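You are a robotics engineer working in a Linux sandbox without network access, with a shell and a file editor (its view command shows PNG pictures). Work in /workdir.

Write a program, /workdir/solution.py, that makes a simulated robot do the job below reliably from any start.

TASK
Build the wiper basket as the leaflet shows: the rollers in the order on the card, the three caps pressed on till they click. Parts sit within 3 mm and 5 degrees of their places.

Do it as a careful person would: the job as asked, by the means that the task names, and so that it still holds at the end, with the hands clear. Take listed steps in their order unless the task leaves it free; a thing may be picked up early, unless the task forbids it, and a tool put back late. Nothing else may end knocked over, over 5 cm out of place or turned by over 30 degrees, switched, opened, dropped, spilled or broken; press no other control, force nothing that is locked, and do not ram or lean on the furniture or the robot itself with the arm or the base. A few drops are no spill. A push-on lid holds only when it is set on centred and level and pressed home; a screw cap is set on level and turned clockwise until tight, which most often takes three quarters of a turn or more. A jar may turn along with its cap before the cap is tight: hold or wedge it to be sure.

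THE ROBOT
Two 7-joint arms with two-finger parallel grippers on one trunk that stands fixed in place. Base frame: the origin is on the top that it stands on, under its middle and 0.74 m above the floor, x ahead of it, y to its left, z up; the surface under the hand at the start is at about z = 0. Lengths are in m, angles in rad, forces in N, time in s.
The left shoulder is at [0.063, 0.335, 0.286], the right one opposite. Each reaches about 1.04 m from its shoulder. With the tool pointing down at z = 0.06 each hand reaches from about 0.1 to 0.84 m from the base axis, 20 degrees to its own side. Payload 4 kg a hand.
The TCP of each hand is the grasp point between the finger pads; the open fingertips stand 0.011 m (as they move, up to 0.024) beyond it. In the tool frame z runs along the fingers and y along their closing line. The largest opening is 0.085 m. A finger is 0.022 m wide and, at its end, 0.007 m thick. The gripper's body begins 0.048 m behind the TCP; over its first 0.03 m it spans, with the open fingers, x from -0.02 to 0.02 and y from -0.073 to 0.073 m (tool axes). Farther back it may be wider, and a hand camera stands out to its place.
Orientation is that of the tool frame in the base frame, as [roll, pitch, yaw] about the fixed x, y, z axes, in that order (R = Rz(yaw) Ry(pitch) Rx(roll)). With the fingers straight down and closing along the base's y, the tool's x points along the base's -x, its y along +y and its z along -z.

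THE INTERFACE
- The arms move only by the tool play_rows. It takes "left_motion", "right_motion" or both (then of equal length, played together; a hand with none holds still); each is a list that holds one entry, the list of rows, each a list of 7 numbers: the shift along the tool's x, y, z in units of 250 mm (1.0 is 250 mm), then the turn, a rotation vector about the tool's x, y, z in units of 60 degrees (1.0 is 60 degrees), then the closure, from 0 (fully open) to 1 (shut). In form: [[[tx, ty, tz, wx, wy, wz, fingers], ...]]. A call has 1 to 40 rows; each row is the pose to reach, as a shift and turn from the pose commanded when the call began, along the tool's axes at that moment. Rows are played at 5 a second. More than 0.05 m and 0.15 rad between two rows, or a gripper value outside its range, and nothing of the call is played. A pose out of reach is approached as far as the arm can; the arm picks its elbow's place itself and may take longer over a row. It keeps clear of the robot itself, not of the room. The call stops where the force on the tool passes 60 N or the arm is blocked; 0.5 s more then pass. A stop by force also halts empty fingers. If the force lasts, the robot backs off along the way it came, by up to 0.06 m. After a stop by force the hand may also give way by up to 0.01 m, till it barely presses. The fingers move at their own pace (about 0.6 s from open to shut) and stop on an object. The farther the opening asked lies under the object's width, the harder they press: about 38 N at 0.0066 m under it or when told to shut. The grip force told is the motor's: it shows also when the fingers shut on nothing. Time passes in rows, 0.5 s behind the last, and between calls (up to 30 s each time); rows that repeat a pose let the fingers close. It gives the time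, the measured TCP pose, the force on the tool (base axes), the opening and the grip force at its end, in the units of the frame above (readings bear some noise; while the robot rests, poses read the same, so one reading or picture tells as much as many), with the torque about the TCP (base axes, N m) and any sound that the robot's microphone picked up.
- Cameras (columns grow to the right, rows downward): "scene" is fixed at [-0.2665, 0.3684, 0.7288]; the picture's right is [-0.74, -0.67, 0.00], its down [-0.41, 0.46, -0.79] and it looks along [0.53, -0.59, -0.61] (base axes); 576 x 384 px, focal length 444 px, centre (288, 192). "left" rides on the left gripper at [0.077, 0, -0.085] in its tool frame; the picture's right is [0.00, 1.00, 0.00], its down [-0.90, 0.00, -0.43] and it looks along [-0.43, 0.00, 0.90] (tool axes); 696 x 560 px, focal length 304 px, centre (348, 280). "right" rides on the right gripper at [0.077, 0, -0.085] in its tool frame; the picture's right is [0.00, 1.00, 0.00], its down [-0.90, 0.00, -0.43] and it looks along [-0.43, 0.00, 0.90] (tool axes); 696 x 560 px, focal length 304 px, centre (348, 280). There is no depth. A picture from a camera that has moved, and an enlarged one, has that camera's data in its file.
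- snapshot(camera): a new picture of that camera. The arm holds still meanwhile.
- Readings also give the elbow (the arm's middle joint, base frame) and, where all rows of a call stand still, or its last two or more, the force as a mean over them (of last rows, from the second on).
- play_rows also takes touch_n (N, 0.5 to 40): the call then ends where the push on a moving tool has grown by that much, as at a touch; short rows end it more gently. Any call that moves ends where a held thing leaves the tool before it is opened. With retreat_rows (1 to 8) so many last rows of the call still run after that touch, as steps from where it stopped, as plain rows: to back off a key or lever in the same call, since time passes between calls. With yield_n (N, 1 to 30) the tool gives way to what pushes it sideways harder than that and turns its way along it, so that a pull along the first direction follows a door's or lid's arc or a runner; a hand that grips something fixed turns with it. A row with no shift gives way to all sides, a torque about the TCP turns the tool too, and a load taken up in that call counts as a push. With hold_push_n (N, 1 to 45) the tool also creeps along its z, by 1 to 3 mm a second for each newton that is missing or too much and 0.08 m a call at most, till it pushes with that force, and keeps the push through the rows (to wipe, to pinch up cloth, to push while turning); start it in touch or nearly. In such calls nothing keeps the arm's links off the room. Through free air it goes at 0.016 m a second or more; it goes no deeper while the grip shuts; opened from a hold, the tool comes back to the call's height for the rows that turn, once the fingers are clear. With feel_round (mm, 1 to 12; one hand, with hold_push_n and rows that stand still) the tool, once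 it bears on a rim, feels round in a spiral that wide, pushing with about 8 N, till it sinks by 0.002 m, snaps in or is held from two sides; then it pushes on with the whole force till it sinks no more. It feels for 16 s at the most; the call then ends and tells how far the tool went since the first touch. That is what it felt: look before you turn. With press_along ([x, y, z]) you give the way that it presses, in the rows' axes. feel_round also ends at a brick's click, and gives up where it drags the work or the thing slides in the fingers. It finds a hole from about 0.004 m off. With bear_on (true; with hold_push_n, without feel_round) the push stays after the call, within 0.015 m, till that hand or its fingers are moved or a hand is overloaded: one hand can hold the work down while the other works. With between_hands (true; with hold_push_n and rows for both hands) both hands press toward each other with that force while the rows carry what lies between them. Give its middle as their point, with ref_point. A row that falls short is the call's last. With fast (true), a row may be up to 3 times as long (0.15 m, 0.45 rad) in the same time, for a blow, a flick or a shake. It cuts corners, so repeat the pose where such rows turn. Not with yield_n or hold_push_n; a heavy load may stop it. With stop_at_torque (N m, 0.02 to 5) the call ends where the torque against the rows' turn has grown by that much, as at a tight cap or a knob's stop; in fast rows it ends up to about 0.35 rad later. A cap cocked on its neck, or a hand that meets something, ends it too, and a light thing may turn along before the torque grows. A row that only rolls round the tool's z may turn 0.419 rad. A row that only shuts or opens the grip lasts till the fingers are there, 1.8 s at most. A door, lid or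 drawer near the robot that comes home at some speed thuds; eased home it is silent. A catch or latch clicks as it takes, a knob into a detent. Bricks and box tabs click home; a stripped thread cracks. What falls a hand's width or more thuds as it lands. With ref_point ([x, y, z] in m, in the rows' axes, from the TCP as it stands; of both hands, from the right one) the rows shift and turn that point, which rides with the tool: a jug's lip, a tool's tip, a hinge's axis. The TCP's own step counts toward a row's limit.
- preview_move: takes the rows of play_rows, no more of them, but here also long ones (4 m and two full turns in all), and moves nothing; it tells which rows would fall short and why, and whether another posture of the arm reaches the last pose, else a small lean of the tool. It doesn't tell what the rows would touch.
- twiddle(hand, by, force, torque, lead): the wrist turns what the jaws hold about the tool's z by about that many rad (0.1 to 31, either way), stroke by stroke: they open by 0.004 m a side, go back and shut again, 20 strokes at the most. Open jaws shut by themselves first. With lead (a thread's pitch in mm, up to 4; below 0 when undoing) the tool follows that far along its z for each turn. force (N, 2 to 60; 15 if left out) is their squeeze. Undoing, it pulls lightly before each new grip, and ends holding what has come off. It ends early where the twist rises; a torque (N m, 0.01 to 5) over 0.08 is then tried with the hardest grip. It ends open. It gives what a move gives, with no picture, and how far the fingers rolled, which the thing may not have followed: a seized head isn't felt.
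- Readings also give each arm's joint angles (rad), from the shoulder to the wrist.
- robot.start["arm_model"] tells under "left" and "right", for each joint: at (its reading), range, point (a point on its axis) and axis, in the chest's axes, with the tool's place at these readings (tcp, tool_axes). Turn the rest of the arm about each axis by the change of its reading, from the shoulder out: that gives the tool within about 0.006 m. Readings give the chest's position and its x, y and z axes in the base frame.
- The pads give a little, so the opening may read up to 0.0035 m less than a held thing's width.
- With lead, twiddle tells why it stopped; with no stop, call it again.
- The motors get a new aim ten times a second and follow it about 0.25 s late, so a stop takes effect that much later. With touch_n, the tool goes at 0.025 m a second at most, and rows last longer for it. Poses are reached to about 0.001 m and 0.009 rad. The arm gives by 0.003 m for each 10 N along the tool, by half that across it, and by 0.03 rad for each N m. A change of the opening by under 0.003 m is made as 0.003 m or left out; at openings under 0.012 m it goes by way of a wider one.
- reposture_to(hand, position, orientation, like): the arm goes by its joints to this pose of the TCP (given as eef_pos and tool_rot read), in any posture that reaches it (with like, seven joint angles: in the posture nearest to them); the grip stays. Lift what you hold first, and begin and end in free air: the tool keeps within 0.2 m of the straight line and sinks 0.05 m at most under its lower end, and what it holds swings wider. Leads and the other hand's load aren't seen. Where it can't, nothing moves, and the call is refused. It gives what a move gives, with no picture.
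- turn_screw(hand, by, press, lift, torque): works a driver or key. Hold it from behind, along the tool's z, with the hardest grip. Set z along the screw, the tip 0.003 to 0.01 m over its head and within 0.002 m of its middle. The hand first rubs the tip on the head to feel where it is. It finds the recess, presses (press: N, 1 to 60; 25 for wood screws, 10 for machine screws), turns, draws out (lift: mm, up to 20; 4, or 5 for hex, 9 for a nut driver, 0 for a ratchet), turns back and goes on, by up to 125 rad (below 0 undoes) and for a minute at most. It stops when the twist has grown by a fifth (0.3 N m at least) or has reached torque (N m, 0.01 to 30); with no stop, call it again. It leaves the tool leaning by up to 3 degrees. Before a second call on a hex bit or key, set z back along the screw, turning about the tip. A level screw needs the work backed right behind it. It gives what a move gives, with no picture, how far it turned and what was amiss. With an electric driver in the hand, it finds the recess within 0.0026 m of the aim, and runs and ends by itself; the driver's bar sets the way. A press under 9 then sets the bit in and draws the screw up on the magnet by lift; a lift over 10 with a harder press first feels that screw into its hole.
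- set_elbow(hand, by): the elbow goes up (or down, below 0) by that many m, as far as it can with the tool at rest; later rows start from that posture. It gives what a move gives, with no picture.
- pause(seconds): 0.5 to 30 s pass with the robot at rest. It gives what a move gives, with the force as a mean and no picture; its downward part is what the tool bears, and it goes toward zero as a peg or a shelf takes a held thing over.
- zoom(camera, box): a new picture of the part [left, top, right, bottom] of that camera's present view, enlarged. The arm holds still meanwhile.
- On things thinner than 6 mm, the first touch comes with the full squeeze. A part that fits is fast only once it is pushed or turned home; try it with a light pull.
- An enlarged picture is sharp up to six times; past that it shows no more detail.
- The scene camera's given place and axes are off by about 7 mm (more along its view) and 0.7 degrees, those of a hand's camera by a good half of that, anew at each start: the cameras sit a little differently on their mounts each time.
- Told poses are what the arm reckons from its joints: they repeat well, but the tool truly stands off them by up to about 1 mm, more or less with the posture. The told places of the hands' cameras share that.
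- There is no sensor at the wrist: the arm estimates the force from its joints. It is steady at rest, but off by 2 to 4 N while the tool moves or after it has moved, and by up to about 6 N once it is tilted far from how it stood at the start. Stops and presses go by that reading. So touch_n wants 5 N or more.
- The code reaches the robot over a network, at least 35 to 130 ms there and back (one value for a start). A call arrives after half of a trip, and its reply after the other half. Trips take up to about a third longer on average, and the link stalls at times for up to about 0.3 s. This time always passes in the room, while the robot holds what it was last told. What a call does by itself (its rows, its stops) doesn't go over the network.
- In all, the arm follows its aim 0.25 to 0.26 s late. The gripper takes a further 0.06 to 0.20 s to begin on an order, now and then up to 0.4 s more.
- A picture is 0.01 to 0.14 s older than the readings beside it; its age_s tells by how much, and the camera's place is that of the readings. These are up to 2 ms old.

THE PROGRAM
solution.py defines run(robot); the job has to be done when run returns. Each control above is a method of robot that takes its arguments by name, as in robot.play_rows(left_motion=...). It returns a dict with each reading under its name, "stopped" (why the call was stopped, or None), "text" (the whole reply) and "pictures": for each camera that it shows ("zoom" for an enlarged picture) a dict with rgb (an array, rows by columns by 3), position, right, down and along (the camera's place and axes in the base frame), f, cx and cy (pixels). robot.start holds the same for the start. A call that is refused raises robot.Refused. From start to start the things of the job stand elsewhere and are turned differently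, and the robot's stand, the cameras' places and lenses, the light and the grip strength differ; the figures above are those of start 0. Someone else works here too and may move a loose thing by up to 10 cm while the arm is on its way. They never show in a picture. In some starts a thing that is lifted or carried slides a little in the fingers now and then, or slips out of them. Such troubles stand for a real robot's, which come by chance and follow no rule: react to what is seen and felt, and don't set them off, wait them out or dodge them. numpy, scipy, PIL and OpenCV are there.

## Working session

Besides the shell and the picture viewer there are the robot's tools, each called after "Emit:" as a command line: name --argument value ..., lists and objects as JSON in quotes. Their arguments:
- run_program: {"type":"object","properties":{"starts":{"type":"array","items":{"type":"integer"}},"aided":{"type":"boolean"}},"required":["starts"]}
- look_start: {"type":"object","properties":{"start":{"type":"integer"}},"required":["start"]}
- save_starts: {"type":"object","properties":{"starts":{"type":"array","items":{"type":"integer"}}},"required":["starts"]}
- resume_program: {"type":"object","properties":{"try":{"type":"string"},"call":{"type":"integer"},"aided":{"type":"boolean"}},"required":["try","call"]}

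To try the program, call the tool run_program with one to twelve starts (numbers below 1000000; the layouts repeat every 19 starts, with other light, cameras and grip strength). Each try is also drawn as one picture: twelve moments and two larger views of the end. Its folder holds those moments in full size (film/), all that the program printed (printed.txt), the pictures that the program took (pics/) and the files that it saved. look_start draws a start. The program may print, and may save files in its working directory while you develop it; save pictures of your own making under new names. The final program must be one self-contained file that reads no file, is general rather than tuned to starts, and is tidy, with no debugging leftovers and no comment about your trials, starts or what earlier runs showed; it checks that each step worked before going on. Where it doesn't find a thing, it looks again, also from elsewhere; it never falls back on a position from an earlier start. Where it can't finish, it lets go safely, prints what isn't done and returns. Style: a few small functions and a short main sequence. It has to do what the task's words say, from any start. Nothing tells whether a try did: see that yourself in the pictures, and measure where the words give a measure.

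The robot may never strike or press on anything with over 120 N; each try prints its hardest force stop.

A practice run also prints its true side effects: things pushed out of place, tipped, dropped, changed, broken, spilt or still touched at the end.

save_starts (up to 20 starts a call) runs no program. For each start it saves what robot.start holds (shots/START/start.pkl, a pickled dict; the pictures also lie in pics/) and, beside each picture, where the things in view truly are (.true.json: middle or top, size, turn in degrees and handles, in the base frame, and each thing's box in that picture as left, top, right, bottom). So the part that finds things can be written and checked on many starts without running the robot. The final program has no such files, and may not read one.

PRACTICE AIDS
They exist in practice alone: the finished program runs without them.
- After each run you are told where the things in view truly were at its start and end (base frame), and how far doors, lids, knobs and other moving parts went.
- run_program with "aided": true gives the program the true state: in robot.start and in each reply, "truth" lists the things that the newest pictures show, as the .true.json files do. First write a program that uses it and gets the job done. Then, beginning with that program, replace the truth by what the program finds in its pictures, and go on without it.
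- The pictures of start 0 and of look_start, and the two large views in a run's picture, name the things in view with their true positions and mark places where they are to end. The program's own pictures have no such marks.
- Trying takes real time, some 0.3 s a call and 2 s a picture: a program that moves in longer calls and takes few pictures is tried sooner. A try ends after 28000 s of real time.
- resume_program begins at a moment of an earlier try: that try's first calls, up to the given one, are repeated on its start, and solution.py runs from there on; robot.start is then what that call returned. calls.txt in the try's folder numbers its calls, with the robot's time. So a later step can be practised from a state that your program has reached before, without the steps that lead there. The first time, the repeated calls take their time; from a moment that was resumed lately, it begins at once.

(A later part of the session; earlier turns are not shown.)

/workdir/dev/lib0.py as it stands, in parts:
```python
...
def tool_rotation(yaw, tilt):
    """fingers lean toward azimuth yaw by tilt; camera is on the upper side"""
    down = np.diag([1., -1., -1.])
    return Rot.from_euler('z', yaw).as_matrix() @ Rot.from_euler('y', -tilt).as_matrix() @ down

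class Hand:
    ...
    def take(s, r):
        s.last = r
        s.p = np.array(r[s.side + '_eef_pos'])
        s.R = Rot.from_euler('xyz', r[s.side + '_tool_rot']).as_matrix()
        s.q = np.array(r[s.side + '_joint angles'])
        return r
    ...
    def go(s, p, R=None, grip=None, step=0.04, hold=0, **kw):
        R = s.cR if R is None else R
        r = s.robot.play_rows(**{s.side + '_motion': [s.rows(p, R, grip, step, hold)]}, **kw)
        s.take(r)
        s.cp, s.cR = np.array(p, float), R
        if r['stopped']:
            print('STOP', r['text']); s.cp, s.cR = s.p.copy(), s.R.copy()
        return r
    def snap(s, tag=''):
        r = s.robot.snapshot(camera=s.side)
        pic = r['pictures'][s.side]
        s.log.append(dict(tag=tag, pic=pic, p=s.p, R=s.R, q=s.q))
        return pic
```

View /workdir/v/a.png

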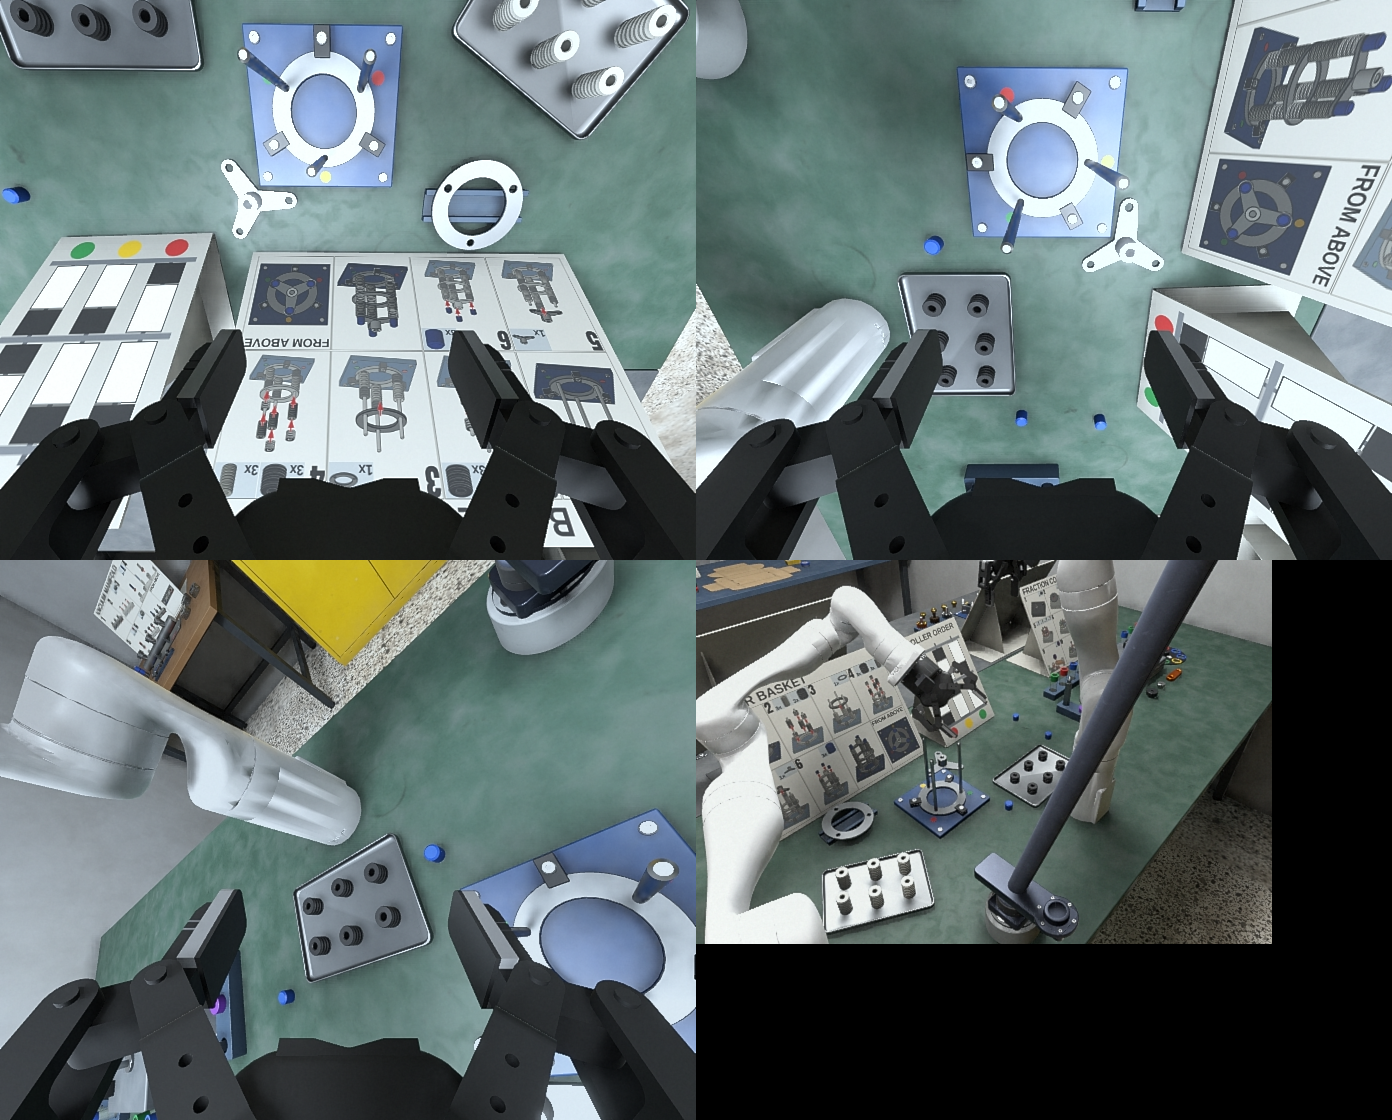

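```bash
cd /workdir/dev && cat > kin0.py <<'E'
class Kin:
    def __init__(s, start, side):
        m = start['arm_model'][side]
        A, o = np.array(start['chest axes']).T, np.array(start['chest position'])
        s.at = np.array(m['at']); s.lo, s.hi = np.array(m['range']).T
        s.points = np.array(m['point']) @ A.T + o
        s.axes = np.array(m['axis']) @ A.T
        s.axes /= np.linalg.norm(s.axes, axis=1, keepdims=True)
        s.tcp = A @ m['tcp'] + o
        s.R = A @ np.array(m['tool_axes']).T
    def fk(s, q):
        n = len(q)
        R, t = np.tile(np.eye(3), (n, 1, 1)), np.zeros((n, 3))
        P, A = np.empty((n, 7, 3)), np.empty((n, 7, 3))
        for j in range(7):
            P[:, j] = R @ s.points[j] + t
            A[:, j] = R @ s.axes[j]
            R = R @ Rot.from_rotvec(np.outer(q[:, j] - s.at[j], s.axes[j])).as_matrix()
            t = P[:, j] - R @ s.points[j]
        return P, A, R @ s.tcp + t, R @ s.R
    def ik(s, p, R, q, steps=60, relax=0.15):
        q = np.array(q, float)
        for k in range(steps):
            P, A, tp, tR = s.fk(q)
            e = np.hstack([p - tp, 0.3 * Rot.from_matrix(R @ tR.transpose(0, 2, 1)).as_rotvec()])
            J = np.concatenate([np.cross(A, tp[:, None] - P), 0.3 * A], 2).transpose(0, 2, 1)
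            Ji = J.transpose(0, 2, 1) @ np.linalg.inv(J @ J.transpose(0, 2, 1) + 1e-4 * np.eye(6))
            g = -relax * (k < steps - 10) * (q * [0, 0, 1.0, 0, .1, 0, 0] + 3 * np.clip(np.abs(q) - (s.hi - 0.5), 0, None) * np.sign(q))
            dq = (Ji @ (e - (J @ g[..., None])[..., 0])[..., None])[..., 0] + g
            dq *= np.minimum(1, 0.4 / (np.abs(dq).max(1, keepdims=True) + 1e-9))
            q = np.clip(q + dq, s.lo + 0.05, s.hi - 0.05)
        return q, np.linalg.norm(e, axis=1)
    def solve(s, p, R):
        d = np.asarray(p) - 0.31 * R[:, 2] - s.points[1]
        az = np.arctan2(d[1], d[0]) * s.axes[0][2]
        seeds = []
        sgn = np.sign(s.at[1])
        for q5 in (-2, 0, 2):
            for q6 in (-1, 1):
                for q7 in (-2, 0, 2):
                    seeds.append([s.at[0] + (az - s.az0()), 0.6, 0, 1.4, q5, q6, q7])
        q, e = s.ik(np.array(p), R, seeds)
        ok = e < 1e-3
        if not ok.any(): return None
        q = q[ok]
        c = (q ** 2 * [0, 0, 1, 0, .1, 0, .02]).sum(1) + 5 * (np.clip(np.abs(q) - (s.hi - 0.5), 0, None) ** 2).sum(1)
        return q[c.argmin()]
    def az0(s):
        q = np.array([[s.at[0], 0.6, 0, 1.4, 0, 0, 0]])
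        d = s.fk(q)[0][0, 5] - s.points[1]
        return np.arctan2(d[1], d[0]) * s.axes[0][2]
E
cat > t.py <<'E'
exec(open('lib0.py').read()); exec(open('kin0.py').read())
st=pickle.load(open('../shots/0/start.pkl','rb'))
log=pickle.load(open('../runs/003_start0/log.pkl','rb'))
K=Kin(st,'left'); KR=Kin(st,'right')
for l in log:
    P,A,p,R=K.fk(l['q'][None]); print(p[0]-l['p'], Rot.from_matrix(R[0].T@l['R']).as_rotvec())
for k in (K,KR):
    P,A,p,R=k.fk(np.zeros((1,7))); print(P,A,p,R); print(k.az0())
t=time.time()
for yaw in range(-180,180,30):
    print(yaw, K.solve([0.31,-0.095,0.2],tool_rotation(np.radians(yaw),np.radians(42))), KR.solve([0.31,-0.095,0.2],tool_rotation(np.radians(yaw),np.radians(42))))
print(time.time()-t)
E
python3 t.py
```

```text
[ 0.0001 -0.0006 -0.0002] [-0.0019 -0.0002 -0.0007]
[ 0.0006 -0.0006 -0.    ] [-0.0012  0.0013  0.001 ]
[-0.0001  0.0001  0.    ] [ 0.0006 -0.0001 -0.0006]
[-0.0001 -0.0001 -0.0004] [-0.0014  0.0002 -0.0026]
[ 0.0007 -0.      0.0006] [0.0013 0.0007 0.0015]
[ 0.0002 -0.0002 -0.0003] [-0.0009 -0.0019 -0.0002]
[ 0.0009  0.     -0.0002] [-0.     -0.001   0.0003]
[-0.0003 -0.0003 -0.0006] [-0.0011  0.0011 -0.0016]
[ 0.0008 -0.0001  0.0002] [0.0001 0.0019 0.0011]
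[ 0.0013 -0.0004  0.0003] [-0.0012  0.0017  0.0021]
[[[0.0602 0.3299 0.1574]
  [0.0601 0.3353 0.2857]
  [0.0601 0.3417 0.4961]
  [0.0601 0.3353 0.7065]
  [0.0601 0.3289 0.915 ]
  [0.0601 0.3287 1.0209]
  [0.0601 0.3286 1.1884]]] [[[ 0.      0.     -1.    ]
  [-0.      1.      0.    ]
  [-0.0001 -0.      1.    ]
  [ 0.      1.     -0.    ]
  [-0.0001 -0.      1.    ]
  [-0.      1.      0.    ]
  [-0.0001 -0.0001  1.    ]]] [[0.0601 0.3286 1.3304]] [[[-1.      0.     -0.0001]
  [-0.     -1.     -0.0001]
  [-0.0001 -0.0001  1.    ]]]
0.5692999271132281
[[[ 0.0602 -0.3301  0.1574]
  [ 0.0602 -0.3355  0.2857]
  [ 0.0601 -0.3419  0.4961]
  [ 0.0601 -0.3354  0.7065]
  [ 0.0601 -0.3291  0.915 ]
  [ 0.06   -0.3289  1.0208]
  [ 0.06   -0.3287  1.1883]]] [[[ 0.      0.      1.    ]
  [ 0.      1.      0.    ]
  [ 0.0001  0.     -1.    ]
  [ 0.0001  1.      0.0001]
  [ 0.0001 -0.     -1.    ]
  [ 0.0002  1.      0.    ]
  [ 0.0001 -0.     -1.    ]]] [[ 0.0599 -0.3287  1.3303]] [[[-1.     -0.0001 -0.0001]
  [ 0.0001 -1.      0.    ]
  [-0.0001  0.      1.    ]]]
0.6561292454638572
-180 [ 0.6901  0.9137 -0.1324  1.0355 -0.4018  1.7302  2.3871] [ 0.3525  0.6812 -0.1982  1.5317 -0.2325  1.5829  2.6684]
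-150 [ 0.6107  0.7132 -0.0513  1.4474 -0.6497  1.3605  2.2288] [ 0.4453  0.7753 -0.4001  1.3936  0.0661  1.7278  2.8098]
-120 [ 0.5721  0.5175 -0.0462  1.8378 -0.9194  0.9553  2.1021] [ 1.0734  0.7441  0.3725  1.4233 -0.0206  1.7142 -2.7912]
-90 [ 0.6771  0.3481 -0.0468  2.1515 -1.377   0.5236  2.0591] [ 1.158   0.6569  0.1678  1.5643  0.2734  1.5634 -2.6545]
-60 [ 1.0033  0.2689 -0.031   2.2845  0.0219 -0.1446 -0.0058] [ 1.2545  0.5312  0.0371  1.8075  0.535   1.3564 -2.532 ]
-30 [ 1.3619  0.342   0.0128  2.1582  1.4034  0.5188 -2.0598] [ 1.3786  0.3707  0.021   2.1081  0.7926  1.0893 -2.4166]
0 [ 1.5108  0.509   0.0608  1.8499  0.9246  0.9355 -2.0897] [ 1.3483  0.1855 -0.0438  2.4142  1.1741  0.8043 -2.357 ]
30 [ 1.4678  0.7043  0.0544  1.4612  0.6566  1.3464 -2.2189] None
60 [ 1.3877  0.9002  0.1283  1.054   0.413   1.7189 -2.3781] None
90 None [ 0.05    0.2091 -0.0662  2.3817 -1.1051  0.8218  2.354 ]
120 None [ 0.1252  0.3926 -0.036   2.0719 -0.7518  1.1197  2.4277]
150 None [ 0.2681  0.55   -0.0386  1.7743 -0.5057  1.3863  2.554 ]
0.9459846019744873
```

```bash
cd /workdir/dev && cat >> lib0.py <<'E'
    def repost(s, p, R, K):
        q = K.solve(p, R)
        if q is None: print('no ik', p); return None
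        t0 = s.last['t']
        try:
            r = s.robot.reposture_to(hand=s.side, position=[float(v) for v in p], orientation=[float(v) for v in Rot.from_matrix(R).as_euler('xyz')], like=[float(v) for v in q])
        except s.robot.Refused as e:
            print('refused', e); return None
        q0 = s.q
        s.take(r); s.cp, s.cR = np.array(p, float), R
        print('repost', r['t'] - t0, 's', r['stopped'], 'maxdq', np.abs(q - q0).max(), 'q err', s.q - q, 'p err', s.p - p, Rot.from_matrix(s.R.T @ R).as_rotvec(), [k for k in r if k[:4] not in ('left', 'righ', 'ches') ])
        return r
    def zoom(s, pic, X, half, tag=''):
        d = np.asarray(X) - pic['position']
        u = pic['cx'] + pic['f'] * d @ pic['right'] / (d @ pic['along']); v = pic['cy'] + pic['f'] * d @ pic['down'] / (d @ pic['along'])
        box = [int(max(0, u - half * 1.243)), int(max(0, v - half)), int(min(696, u + half * 1.243)), int(min(560, v + half))]
        z = s.robot.zoom(camera=s.side, box=box)['pictures']['zoom']
        s.log.append(dict(tag=tag, pic=z, p=s.p, R=s.R, q=s.q))
        return z
E
cat > e2.py <<'E'
def run(robot):
    L, Rt = Hand(robot, 'left'), Hand(robot, 'right')
    KL, KR = Kin(robot.start, 'left'), Kin(robot.start, 'right')
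    rad = np.radians
    # side view of left hand by right camera
    Rt.repost([0.35, -0.22, 0.42], tool_rotation(rad(60), rad(80)), KR)
    L.repost([0.40, 0.05, 0.36], tool_rotation(rad(0), 0), KL)
    Rt.snap('side'); 
    L.go(L.cp, grip=0.72, hold=4); print(L.last['left_opening']); Rt.snap('side24'); L.snap('own24')
    L.go(L.cp, tool_rotation(rad(-90), 0), hold=1); Rt.snap('front24')
    L.go(L.cp, grip=0.5, hold=4); print(L.last['left_opening']); Rt.snap('front42'); L.snap('own42')
    L.go(L.cp, grip=1.0, hold=4); print(L.last['left_opening']); Rt.snap('front0'); L.snap('own0')
    L.go(L.cp, grip=0.0, hold=4); print(L.last['left_opening']); Rt.snap('front85')
    Rt.repost([0.35, -0.5, 0.36], tool_rotation(rad(0), 0), KR)
    c = np.array([0.315, -0.095, 0.0])
    for yaw, z in [(-60, 0.25), (0, 0.22), (-120, 0.22), (-180, 0.22), (40, 0.22)]:
        L.repost(c + [0, 0, z], tool_rotation(rad(yaw), rad(42)), KL)
        pic = L.snap(f'base{yaw}')
        L.zoom(pic, c, 150, 'zbase')
    for yaw, tilt in [(-90, 0), (0, 0), (90, 0), (180, 0)]:
        y = rad(yaw)
        L.repost(c + [-0.04*np.cos(y), -0.04*np.sin(y), 0.24], tool_rotation(y, rad(tilt)), KL)
        pic = L.snap(f'basev{yaw}')
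    L.repost([0.254, 0.108, 0.25], tool_rotation(rad(-150), rad(42)), KL)
    L.go([0.254, 0.108, 0.09]); pic = L.snap('white'); L.zoom(pic, [0.254, 0.108, 0.044], 47, 'zwhite')
    L.go([0.254, 0.108, 0.25])
    L.repost([0.41, 0.065, 0.25], tool_rotation(rad(-90), rad(42)), KL)
    L.go([0.41, 0.065, 0.10]); pic = L.snap('ring'); L.zoom(pic, [0.41, 0.065, 0.018], 110, 'zring')
    L.go([0.41, 0.065, 0.28])
    Rt.repost([0.406, -0.201, 0.25], tool_rotation(rad(45), rad(42)), KR)
    Rt.go([0.406, -0.201, 0.12]); pic = Rt.snap('spider'); Rt.zoom(pic, [0.406, -0.201, 0.01], 90, 'zspider')
    Rt.go([0.401, -0.501, 0.12]); Rt.go([0.401, -0.501, 0.07]); pic = Rt.snap('cap'); Rt.zoom(pic, [0.401, -0.501, 0.017], 47, 'zcap')
    pickle.dump((L.log, Rt.log), open('log.pkl', 'wb'))
E
cat lib0.py kin0.py e2.py > ../solution.py
```

```text
(no output)
```

Emit:
run_program --starts '[0]'

```text
start 0: the program ran to its end; ended at 143 s after 58 calls; force stops 0; side effects: none; picture: runs/004_start0/film.png
truly, at the start (base frame, m): short black roller middle [0.177, -0.286, 0.014], turned -90.0 degrees; long white roller middle [0.236, 0.189, 0.024], turned -121.0 degrees; long white roller middle [0.203, 0.143, 0.024], turned -121.0 degrees; short black roller middle [0.173, -0.342, 0.014], turned -90.0 degrees; long white roller middle [0.177, 0.091, 0.024], turned -121.0 degrees; short black roller middle [0.177, -0.401, 0.014], turned -90.0 degrees; long white roller middle [0.281, 0.16, 0.024], turned -121.0 degrees; short black roller middle [0.231, -0.287, 0.014], turned -90.0 degrees; short black roller middle [0.235, -0.346, 0.014], turned -90.0 degrees; long white roller middle [0.254, 0.108, 0.024], turned -121.0 degrees; long white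 roller middle [0.223, 0.062, 0.024], turned -121.0 degrees; short black roller middle [0.232, -0.401, 0.014], turned -90.0 degrees; middle ring middle [0.41, 0.065, 0.015], turned -90.0 degrees; drive spider middle [0.406, -0.201, 0.014], turned 1.0 degrees; blue retaining cap middle [0.186, -0.21, 0.009], turned -67.0 degrees; blue retaining cap middle [0.401, -0.501, 0.009], turned 0.0 degrees
truly, at the end (base frame, m): short black roller middle [0.177, -0.286, 0.014], turned -90.0 degrees; long white roller middle [0.236, 0.189, 0.024], turned -121.0 degrees; long white roller middle [0.203, 0.143, 0.024], turned -121.0 degrees; short black roller middle [0.173, -0.342, 0.014], turned -90.0 degrees; long white roller middle [0.177, 0.091, 0.024], turned -121.0 degrees; short black roller middle [0.177, -0.401, 0.014], turned -90.0 degrees; long white roller middle [0.281, 0.16, 0.024], turned -121.0 degrees; short black roller middle [0.231, -0.287, 0.014], turned -90.0 degrees; short black roller middle [0.235, -0.346, 0.014], turned -90.0 degrees; long white roller middle [0.254, 0.108, 0.024], turned -121.0 degrees; long white roller middle [0.223, 0.062, 0.024], turned -121.0 degrees; short black roller middle [0.232, -0.401, 0.014], turned -90.0 degrees; middle ring middle [0.41, 0.065, 0.015], turned -90.0 degrees; drive spider middle [0.406, -0.201, 0.014], turned 1.0 degrees; blue retaining cap middle [0.186, -0.21, 0.009], turned -67.0 degrees; blue retaining cap middle [0.401, -0.501, 0.009], turned 0.0 degrees
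 None maxdq 1.4613383684427113 q err [-0.0259  0.0021 -0.0254 -0.0052  0.0497  0.0093 -0.0415] p err [ 0.0001 -0.0002  0.0001] [ 0.0023  0.005  -0.0066] ['stopped', 'text', 't', 'pictures']
repost 7.100000000000001 s None maxdq 2.1135500564392022 q err [ 0.012  -0.0011  0.0168  0.0053 -0.002  -0.0118 -0.0004] p err [ 0.0002  0.0004 -0.0007] [ 0.0036 -0.002  -0.    ] ['stopped', 'text', 't', 'pictures']
repost 12.599999999999994 s None maxdq 4.070893208490439 q err [-0.0366  0.002  -0.056  -0.0035  0.0289 -0.0247 -0.0289] p err [-0.0001 -0.0004  0.0003] [-0.0003  0.005   0.001 ] ['stopped', 'text', 't', 'pictures']
repost 3.200000000000003 s None maxdq 0.810966934090066 q err [-0.0251  0.0053 -0.0623 -0.0011  0.0386 -0.011  -0.0238] p err [-0.0002 -0.0001 -0.0004] [ 0.0008  0.001  -0.0027] ['stopped', 'text', 't', 'pictures']
repost 14.0 s None maxdq 4.578238207371898 q err [ 0.0079 -0.0016  0.0187  0.0001 -0.0118 -0.0069  0.0162] p err [0. 0. 0.] [ 0.0002  0.003  -0.0053] ['stopped', 'text', 't', 'pictures']
repost 9.0 s None maxdq 2.8122773353028068 q err [-0.0375  0.0015 -0.0575  0.0009  0.0285 -0.0021 -0.0253] p err [-0.0002  0.0001 -0.0003] [-0.0036 -0.     -0.0002] ['stopped', 'text', 't', 'pictures']
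repost 5.6000000000000085 s None maxdq 1.657297365953099 q err [ 0.0177  0.0008  0.0264 -0.0018 -0.0109  0.0024  0.0083] p err [0.0001 0.0001 0.0003] [-0.0016  0.      0.002 ] ['stopped', 'text', 't', 'pictures']
repost 5.199999999999989 s None maxdq 1.5188028082735952 q err [ 0.0125  0.0024  0.0215 -0.0034 -0.0117  0.003   0.0068] p err [-0.0001  0.0001  0.0002] [ 0.0004 -0.002   0.0012] ['stopped', 'text', 't', 'pictures']
repost 14.5 s None maxdq 4.776340335579985 q err [-0.0376  0.0013 -0.0596  0.0016  0.0293 -0.0047 -0.0283] p err [-0.0001 -0.0001  0.    ] [-0.0056  0.      0.0046] ['stopped', 'text', 't', 'pictures']
repost 2.6000000000000085 s None maxdq 0.6348065589144682 q err [-0.0052  0.0014 -0.0097 -0.0033  0.0039 -0.0006 -0.0036] p err [0.0005 0.     0.0004] [ 0.0019  0.002  -0.0015] ['stopped', 'text', 't', 'pictures']
repost 2.200000000000003 s None maxdq 0.4916882823041142 q err [-0.0144 -0.0019 -0.0171  0.0024  0.0011 -0.0083  0.0037] p err [0.     0.0002 0.    ] [-0.0034 -0.002  -0.0024] ['stopped', 'text', 't', 'pictures']
repost 91.69999999999999 s None maxdq 1.3201372224052057 q err [-0.2005  0.0041 -0.1919 -0.0071 -0.0053  0.011   0.0059] p err [-0.0001  0.      0.0004] [-0.0013  0.     -0.0003] ['stopped', 'text', 't', 'pictures']
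```

```bash
cd /workdir; head -c 1200 runs/004_start0/printed.txt; cat > dev/mont.py <<'E'
import sys, numpy as np, cv2
def mont(ims, path, cols=2, scale=1.0):
    h=max(i.shape[0] for i in ims); w=max(i.shape[1] for i in ims)
    rows=(len(ims)+cols-1)//cols
    M=np.zeros((h*rows,w*cols,3),np.uint8)
    for k,i in enumerate(ims):
        if i.ndim==2: i=np.dstack([i]*3)
        M[k//cols*h:k//cols*h+i.shape[0],k%cols*w:k%cols*w+i.shape[1]]=i
    if scale!=1: M=cv2.resize(M,None,fx=scale,fy=scale,interpolation=cv2.INTER_AREA)
    cv2.imwrite(path,M[...,::-1])
E
cd dev; python3 -c "
import pickle; from mont import *
L,R=pickle.load(open('../runs/004_start0/log.pkl','rb'))
D={l['tag']:l['pic']['rgb'] for l in L+R}
print([l['tag'] for l in L+R])
mont([D[k] for k in ['side24','front24','front85','own24']],'../v/a.png')
mont([D[k] for k in ['zwhite','zring','zspider','zcap']],'../v/b.png')
"
```

```text
repost 14.9 s None maxdq 4.91949472986844 q err [ 0.3508 -0.0126  0.3479  0.0076  0.0031 -0.009  -0.0045] p err [-0.0002 -0.0004 -0.0002] [-0.      0.0033  0.0019] ['stopped', 'text', 't', 'pictures']
repost 24.8 s None maxdq 3.170147768365931 q err [ 0.0216 -0.0001  0.0316 -0.0028 -0.008   0.0022  0.0111] p err [ 0.0006 -0.0004  0.0003] [-0.0016 -0.002  -0.005 ] ['stopped', 'text', 't', 'pictures']
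0.0235
0.0424
0.0
0.0853
repost 28.5 s None maxdq 1.9106521428653083 q err [-0.0102  0.0016 -0.0124 -0.0025  0.0019  0.0012 -0.0033] p err [0.0005 0.0004 0.0004] [0.0004 0.     0.    ] ['stopped', 'text', 't', 'pictures']
repost 11.399999999999999 s None maxdq 1.4613383684427113 q err [-0.0259  0.0021 -0.0254 -0.0052  0.0497  0.0093 -0.0415] p err [ 0.0001 -0.0002  0.0001] [ 0.0023  0.005  -0.0066] ['stopped', 'text', 't', 'pictures']
repost 7.100000000000001 s None maxdq 2.1135500564392022 q err [ 0.012  -0.0011  0.0168  0.0053 -0.002  -0.0118 -0.0004] p err [ 0.0002  0.0004 -0.0007] [ 0.0036 -0.002  -0.    ] ['stopped', 'text', 't', 'pictures']
repost 12.599999999999994 s None maxdq 4.070893208490439 q err [-0.0366  0.002  -0.056  -0.0035  0.0289 -0.0247 -0.0289] p err [-0.0001 -0.000['own24', 'own42', 'own0', 'base-60', 'zbase', 'base0', 'zbase', 'base-120', 'zbase', 'base-180', 'zbase', 'base40', 'zbase', 'basev-90', 'basev0', 'basev90', 'basev180', 'white', 'zwhite', 'ring', 'zring', 'side', 'side24', 'front24', 'front42', 'front0', 'front85', 'spider', 'zspider', 'cap', 'zcap']
```

View /workdir/v/a.png

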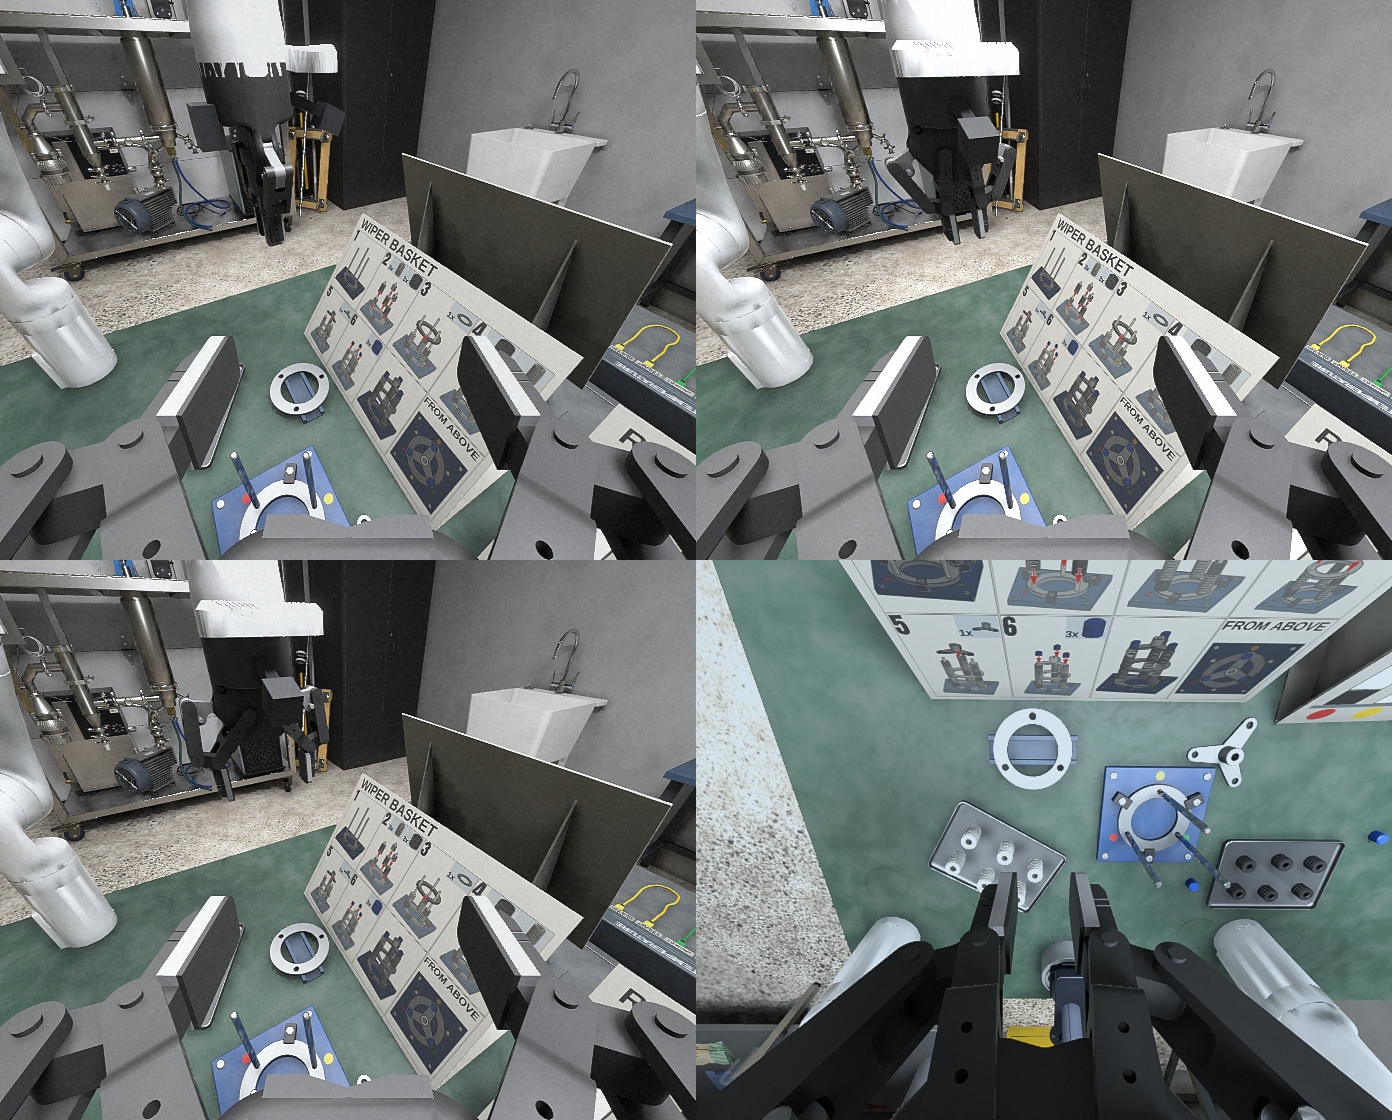

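View /workdir/v/b.png

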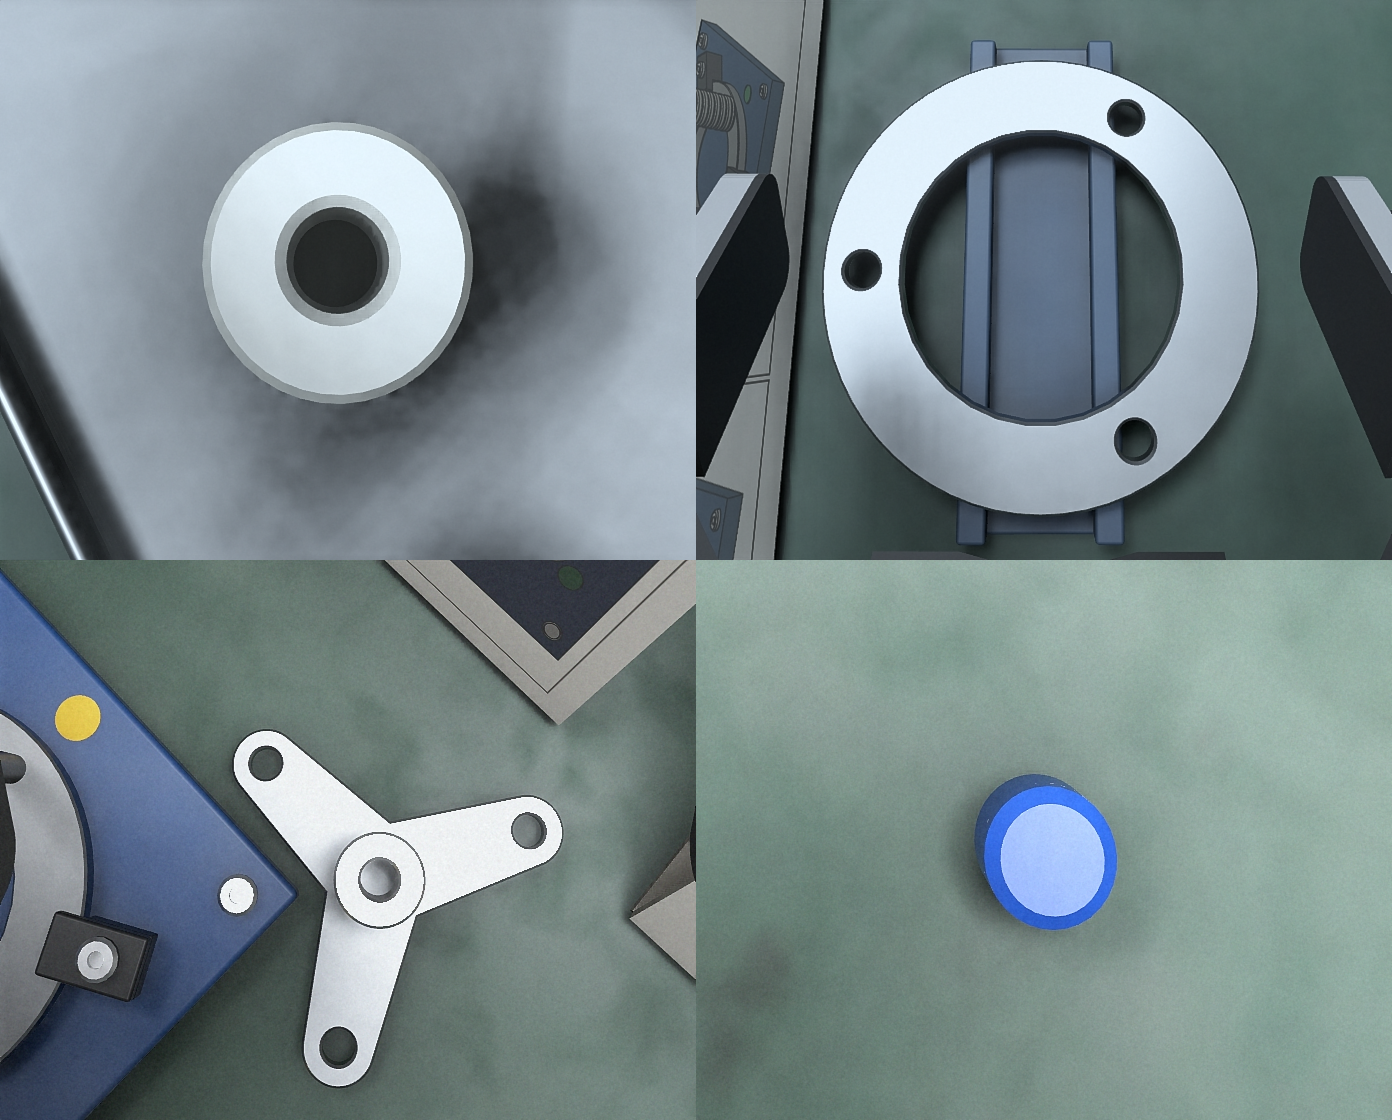

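```bash
cd /workdir/dev; python3 -c "
import pickle; from mont import *
L,R=pickle.load(open('../runs/004_start0/log.pkl','rb'))
Z=[l['pic']['rgb'] for l in L if l['tag']=='zbase']
D={l['tag']:l['pic']['rgb'] for l in L+R}
mont([Z[0],Z[3],D['base0'],D['basev0']],'../v/a.png')
for l in R[-4:]: print(l['tag'],l['p'],l['pic']['position'],l['q'])
"
```

```text
spider [ 0.4073 -0.2015  0.175 ] [ 0.4075 -0.2003  0.29  ] [-0.93   0.4   -1.056  2.534 -2.318  0.206  3.081]
zspider [ 0.4073 -0.2015  0.175 ] [ 0.4075 -0.2003  0.2901] [-0.93   0.4   -1.056  2.534 -2.318  0.206  3.081]
cap [ 0.4025 -0.4514  0.1709] [ 0.4038 -0.4501  0.2857] [-1.159  2.011 -2.752  2.178 -1.791 -2.049  3.056]
zcap [ 0.4025 -0.4514  0.1709] [ 0.4039 -0.4499  0.2858] [-1.159  2.011 -2.752  2.178 -1.791 -2.049  3.056]
```

View /workdir/v/a.png

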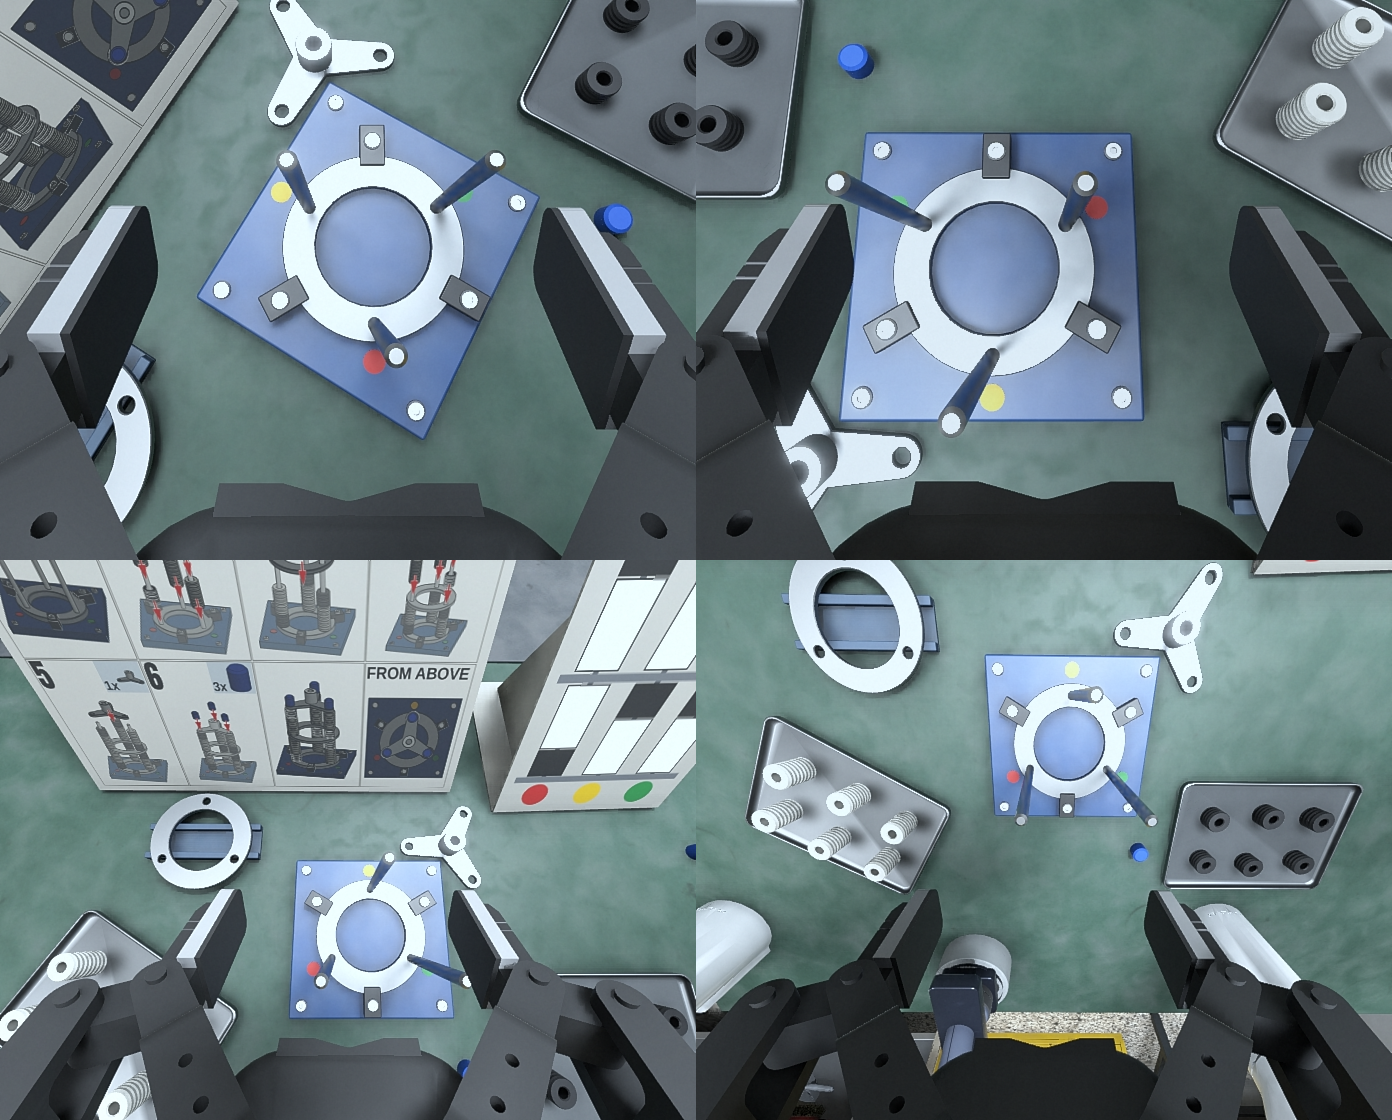

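```bash
cd /workdir/dev; cat > vis0.py <<'E'
from scipy.optimize import least_squares
from scipy import ndimage as ndi
def camR(p): return np.array([p['right'],p['down'],p['along']]).T
def proj(p,X,C=None,R=None):
    C=p['position'] if C is None else C; R=camR(p) if R is None else R
    d=(np.asarray(X)-C)@R
    return p['f']*d[...,:2]/d[...,2:]+[p['cx']-.5,p['cy']-.5]
def back(p,uv,z):
    d=camR(p)@np.array([(uv[0]+.5-p['cx'])/p['f'],(uv[1]+.5-p['cy'])/p['f'],1]); return p['position']+d*(z-p['position'][2])/d[2]
def circ(c,r,n=48):
    a=np.arange(n)*2*np.pi/n
    return np.asarray(c)+r*np.c_[np.cos(a),np.sin(a),0*a]
def edges(img,uv,w):
    t=np.roll(uv,-1,0)-np.roll(uv,1,0); n=np.c_[t[:,1],-t[:,0]]; n/=np.linalg.norm(n,axis=1,keepdims=True)
    s=np.arange(-w,w+.01,.25)
    P=(uv[:,None]+s[None,:,None]*n[:,None]).astype(np.float32)
    v=cv2.remap(img,P[...,0],P[...,1],cv2.INTER_CUBIC)
    g=np.linalg.norm(ndi.gaussian_filter1d(v,2.5,axis=1,order=1),axis=2)
    k=g[:,1:-1].argmax(1)+1; i=np.arange(len(uv))
    a,b,c=g[i,k-1],g[i,k],g[i,k+1]
    off=s[k]+.25*np.clip(.5*(a-c)/(a-2*b+c-1e-9),-1,1)
    return uv+off[:,None]*n,n,b
E
cat > t.py <<'E'
exec(open('lib0.py').read()); exec(open('vis0.py').read())
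from mont import *
L,R=pickle.load(open('../runs/004_start0/log.pkl','rb'))
Z=[l for l in L if l['tag']=='zbase']
a,b=Z[0]['pic'],Z[3]['pic']
D={l['tag']:l for l in L}
c,d=D['base0']['pic'],D['basev0']['pic']
names=['yel','red','s+-','s--','s-+','s++','tipY','tipG','tipR','cl+-','cl-','cl++']
A=[(281,192),(374,362),(335,102),(517,203),(416,411),(221,290),(287,160),(496,160),(397,355),(372,140),(469,300),(280,300)]
B=[(296,398),(401,207),(166,397),(186,150),(417,151),(426,398),(255,424),(140,183),(390,182),(190,328),(300,151),(401,329)]
Dd=[(376,110),(317,216),(450,110),(441,247),(308,247),(301,109),(400,135),(456,261),(325,261),(436,152),(371,245),(316,152)]
for n,u,v,w in zip(names,A,B,Dd):
    r=least_squares(lambda X: np.r_[proj(a,X)-u,proj(b,X)-v,2*(proj(d,X)-w)],[.3,-.1,0.05]); print(n,r.x,r.fun)
    print('    ',back(a,u,0.012 if n[0]!='t' else .165),back(b,v,0.012 if n[0]!='t' else .165),back(d,w,0.012 if n[0]!='t' else .165))
E
python3 t.py
```

```text
yel [ 0.3713 -0.1194  0.0314] [ 4.1758  2.1906  1.9778  2.9091  1.5202 -0.4525]
     [ 0.3775 -0.1206  0.012 ] [ 0.3736 -0.122   0.012 ] [ 0.3724 -0.1203  0.012 ]
red [ 0.2795 -0.0654  0.0264] [3.3144 1.4894 1.7616 3.7336 1.4309 0.1191]
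     [ 0.28   -0.0638  0.012 ] [ 0.2758 -0.0649  0.012 ] [ 0.2761 -0.0632  0.012 ]
s+- [ 0.3718 -0.1838  0.0261] [ 4.3233  3.2918  2.316   3.0481  2.4101 -0.4745]
     [ 0.3777 -0.188   0.012 ] [ 0.373  -0.1892  0.012 ] [ 0.3725 -0.187   0.012 ]
s-- [ 0.25   -0.1847  0.0347] [ 5.0121 -3.7009 -4.4831  4.3548 -8.8277  0.855 ]
     [ 0.2472 -0.1871  0.012 ] [ 0.2426 -0.189   0.012 ] [ 0.2425 -0.1964  0.012 ]
s-+ [ 0.2507 -0.0565  0.0366] [2.5028 1.0381 2.4897 3.2044 2.1571 0.2494]
     [ 0.2472 -0.0533  0.012 ] [ 0.2435 -0.0547  0.012 ] [ 0.2421 -0.0521  0.012 ]
s++ [ 0.3722 -0.0557  0.0278] [ 4.7412  2.0204  2.5672  3.1907  1.6635 -0.6367]
     [ 0.3779 -0.0533  0.012 ] [ 0.3737 -0.0549  0.012 ] [ 0.373  -0.0528  0.012 ]
tipY [ 0.3524 -0.12    0.1657] [ 4.2436  5.2211 -0.2092  3.1412  1.3183 -0.8037]
     [ 0.3548 -0.1209  0.165 ] [ 0.3518 -0.12    0.165 ] [ 0.3522 -0.1198  0.165 ]
tipG [ 0.2881 -0.1569  0.1656] [3.7744 4.5905 0.7623 4.4383 2.5363 0.0088]
     [ 0.2899 -0.1579  0.165 ] [ 0.2867 -0.1575  0.165 ] [ 0.2879 -0.1564  0.165 ]
tipR [ 0.2888 -0.0829  0.1679] [ 3.3561  5.1004 -1.2488  5.6987  1.5905  0.368 ]
     [ 0.29   -0.0835  0.165 ] [ 0.2866 -0.0823  0.165 ] [ 0.2877 -0.0823  0.165 ]
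cl+- [ 0.3391 -0.1713  0.0409] [ 4.728   2.2228  0.8287  3.762   0.4339 -0.2439]
     [ 0.3444 -0.1777  0.012 ] [ 0.3396 -0.1793  0.012 ] [ 0.3376 -0.1788  0.012 ]
cl- [ 0.2477 -0.1206  0.0216] [3.0079 1.5266 2.0898 3.8779 1.9968 0.3969]
     [ 0.2477 -0.1212  0.012 ] [ 0.2433 -0.1227  0.012 ] [ 0.2446 -0.1204  0.012 ]
cl++ [ 0.3392 -0.0689  0.0468] [ 4.1697  2.4419  2.0459  3.6449  1.8589 -0.3599]
     [ 0.3446 -0.0659  0.012 ] [ 0.3403 -0.0668  0.012 ] [ 0.3373 -0.0648  0.012 ]
```

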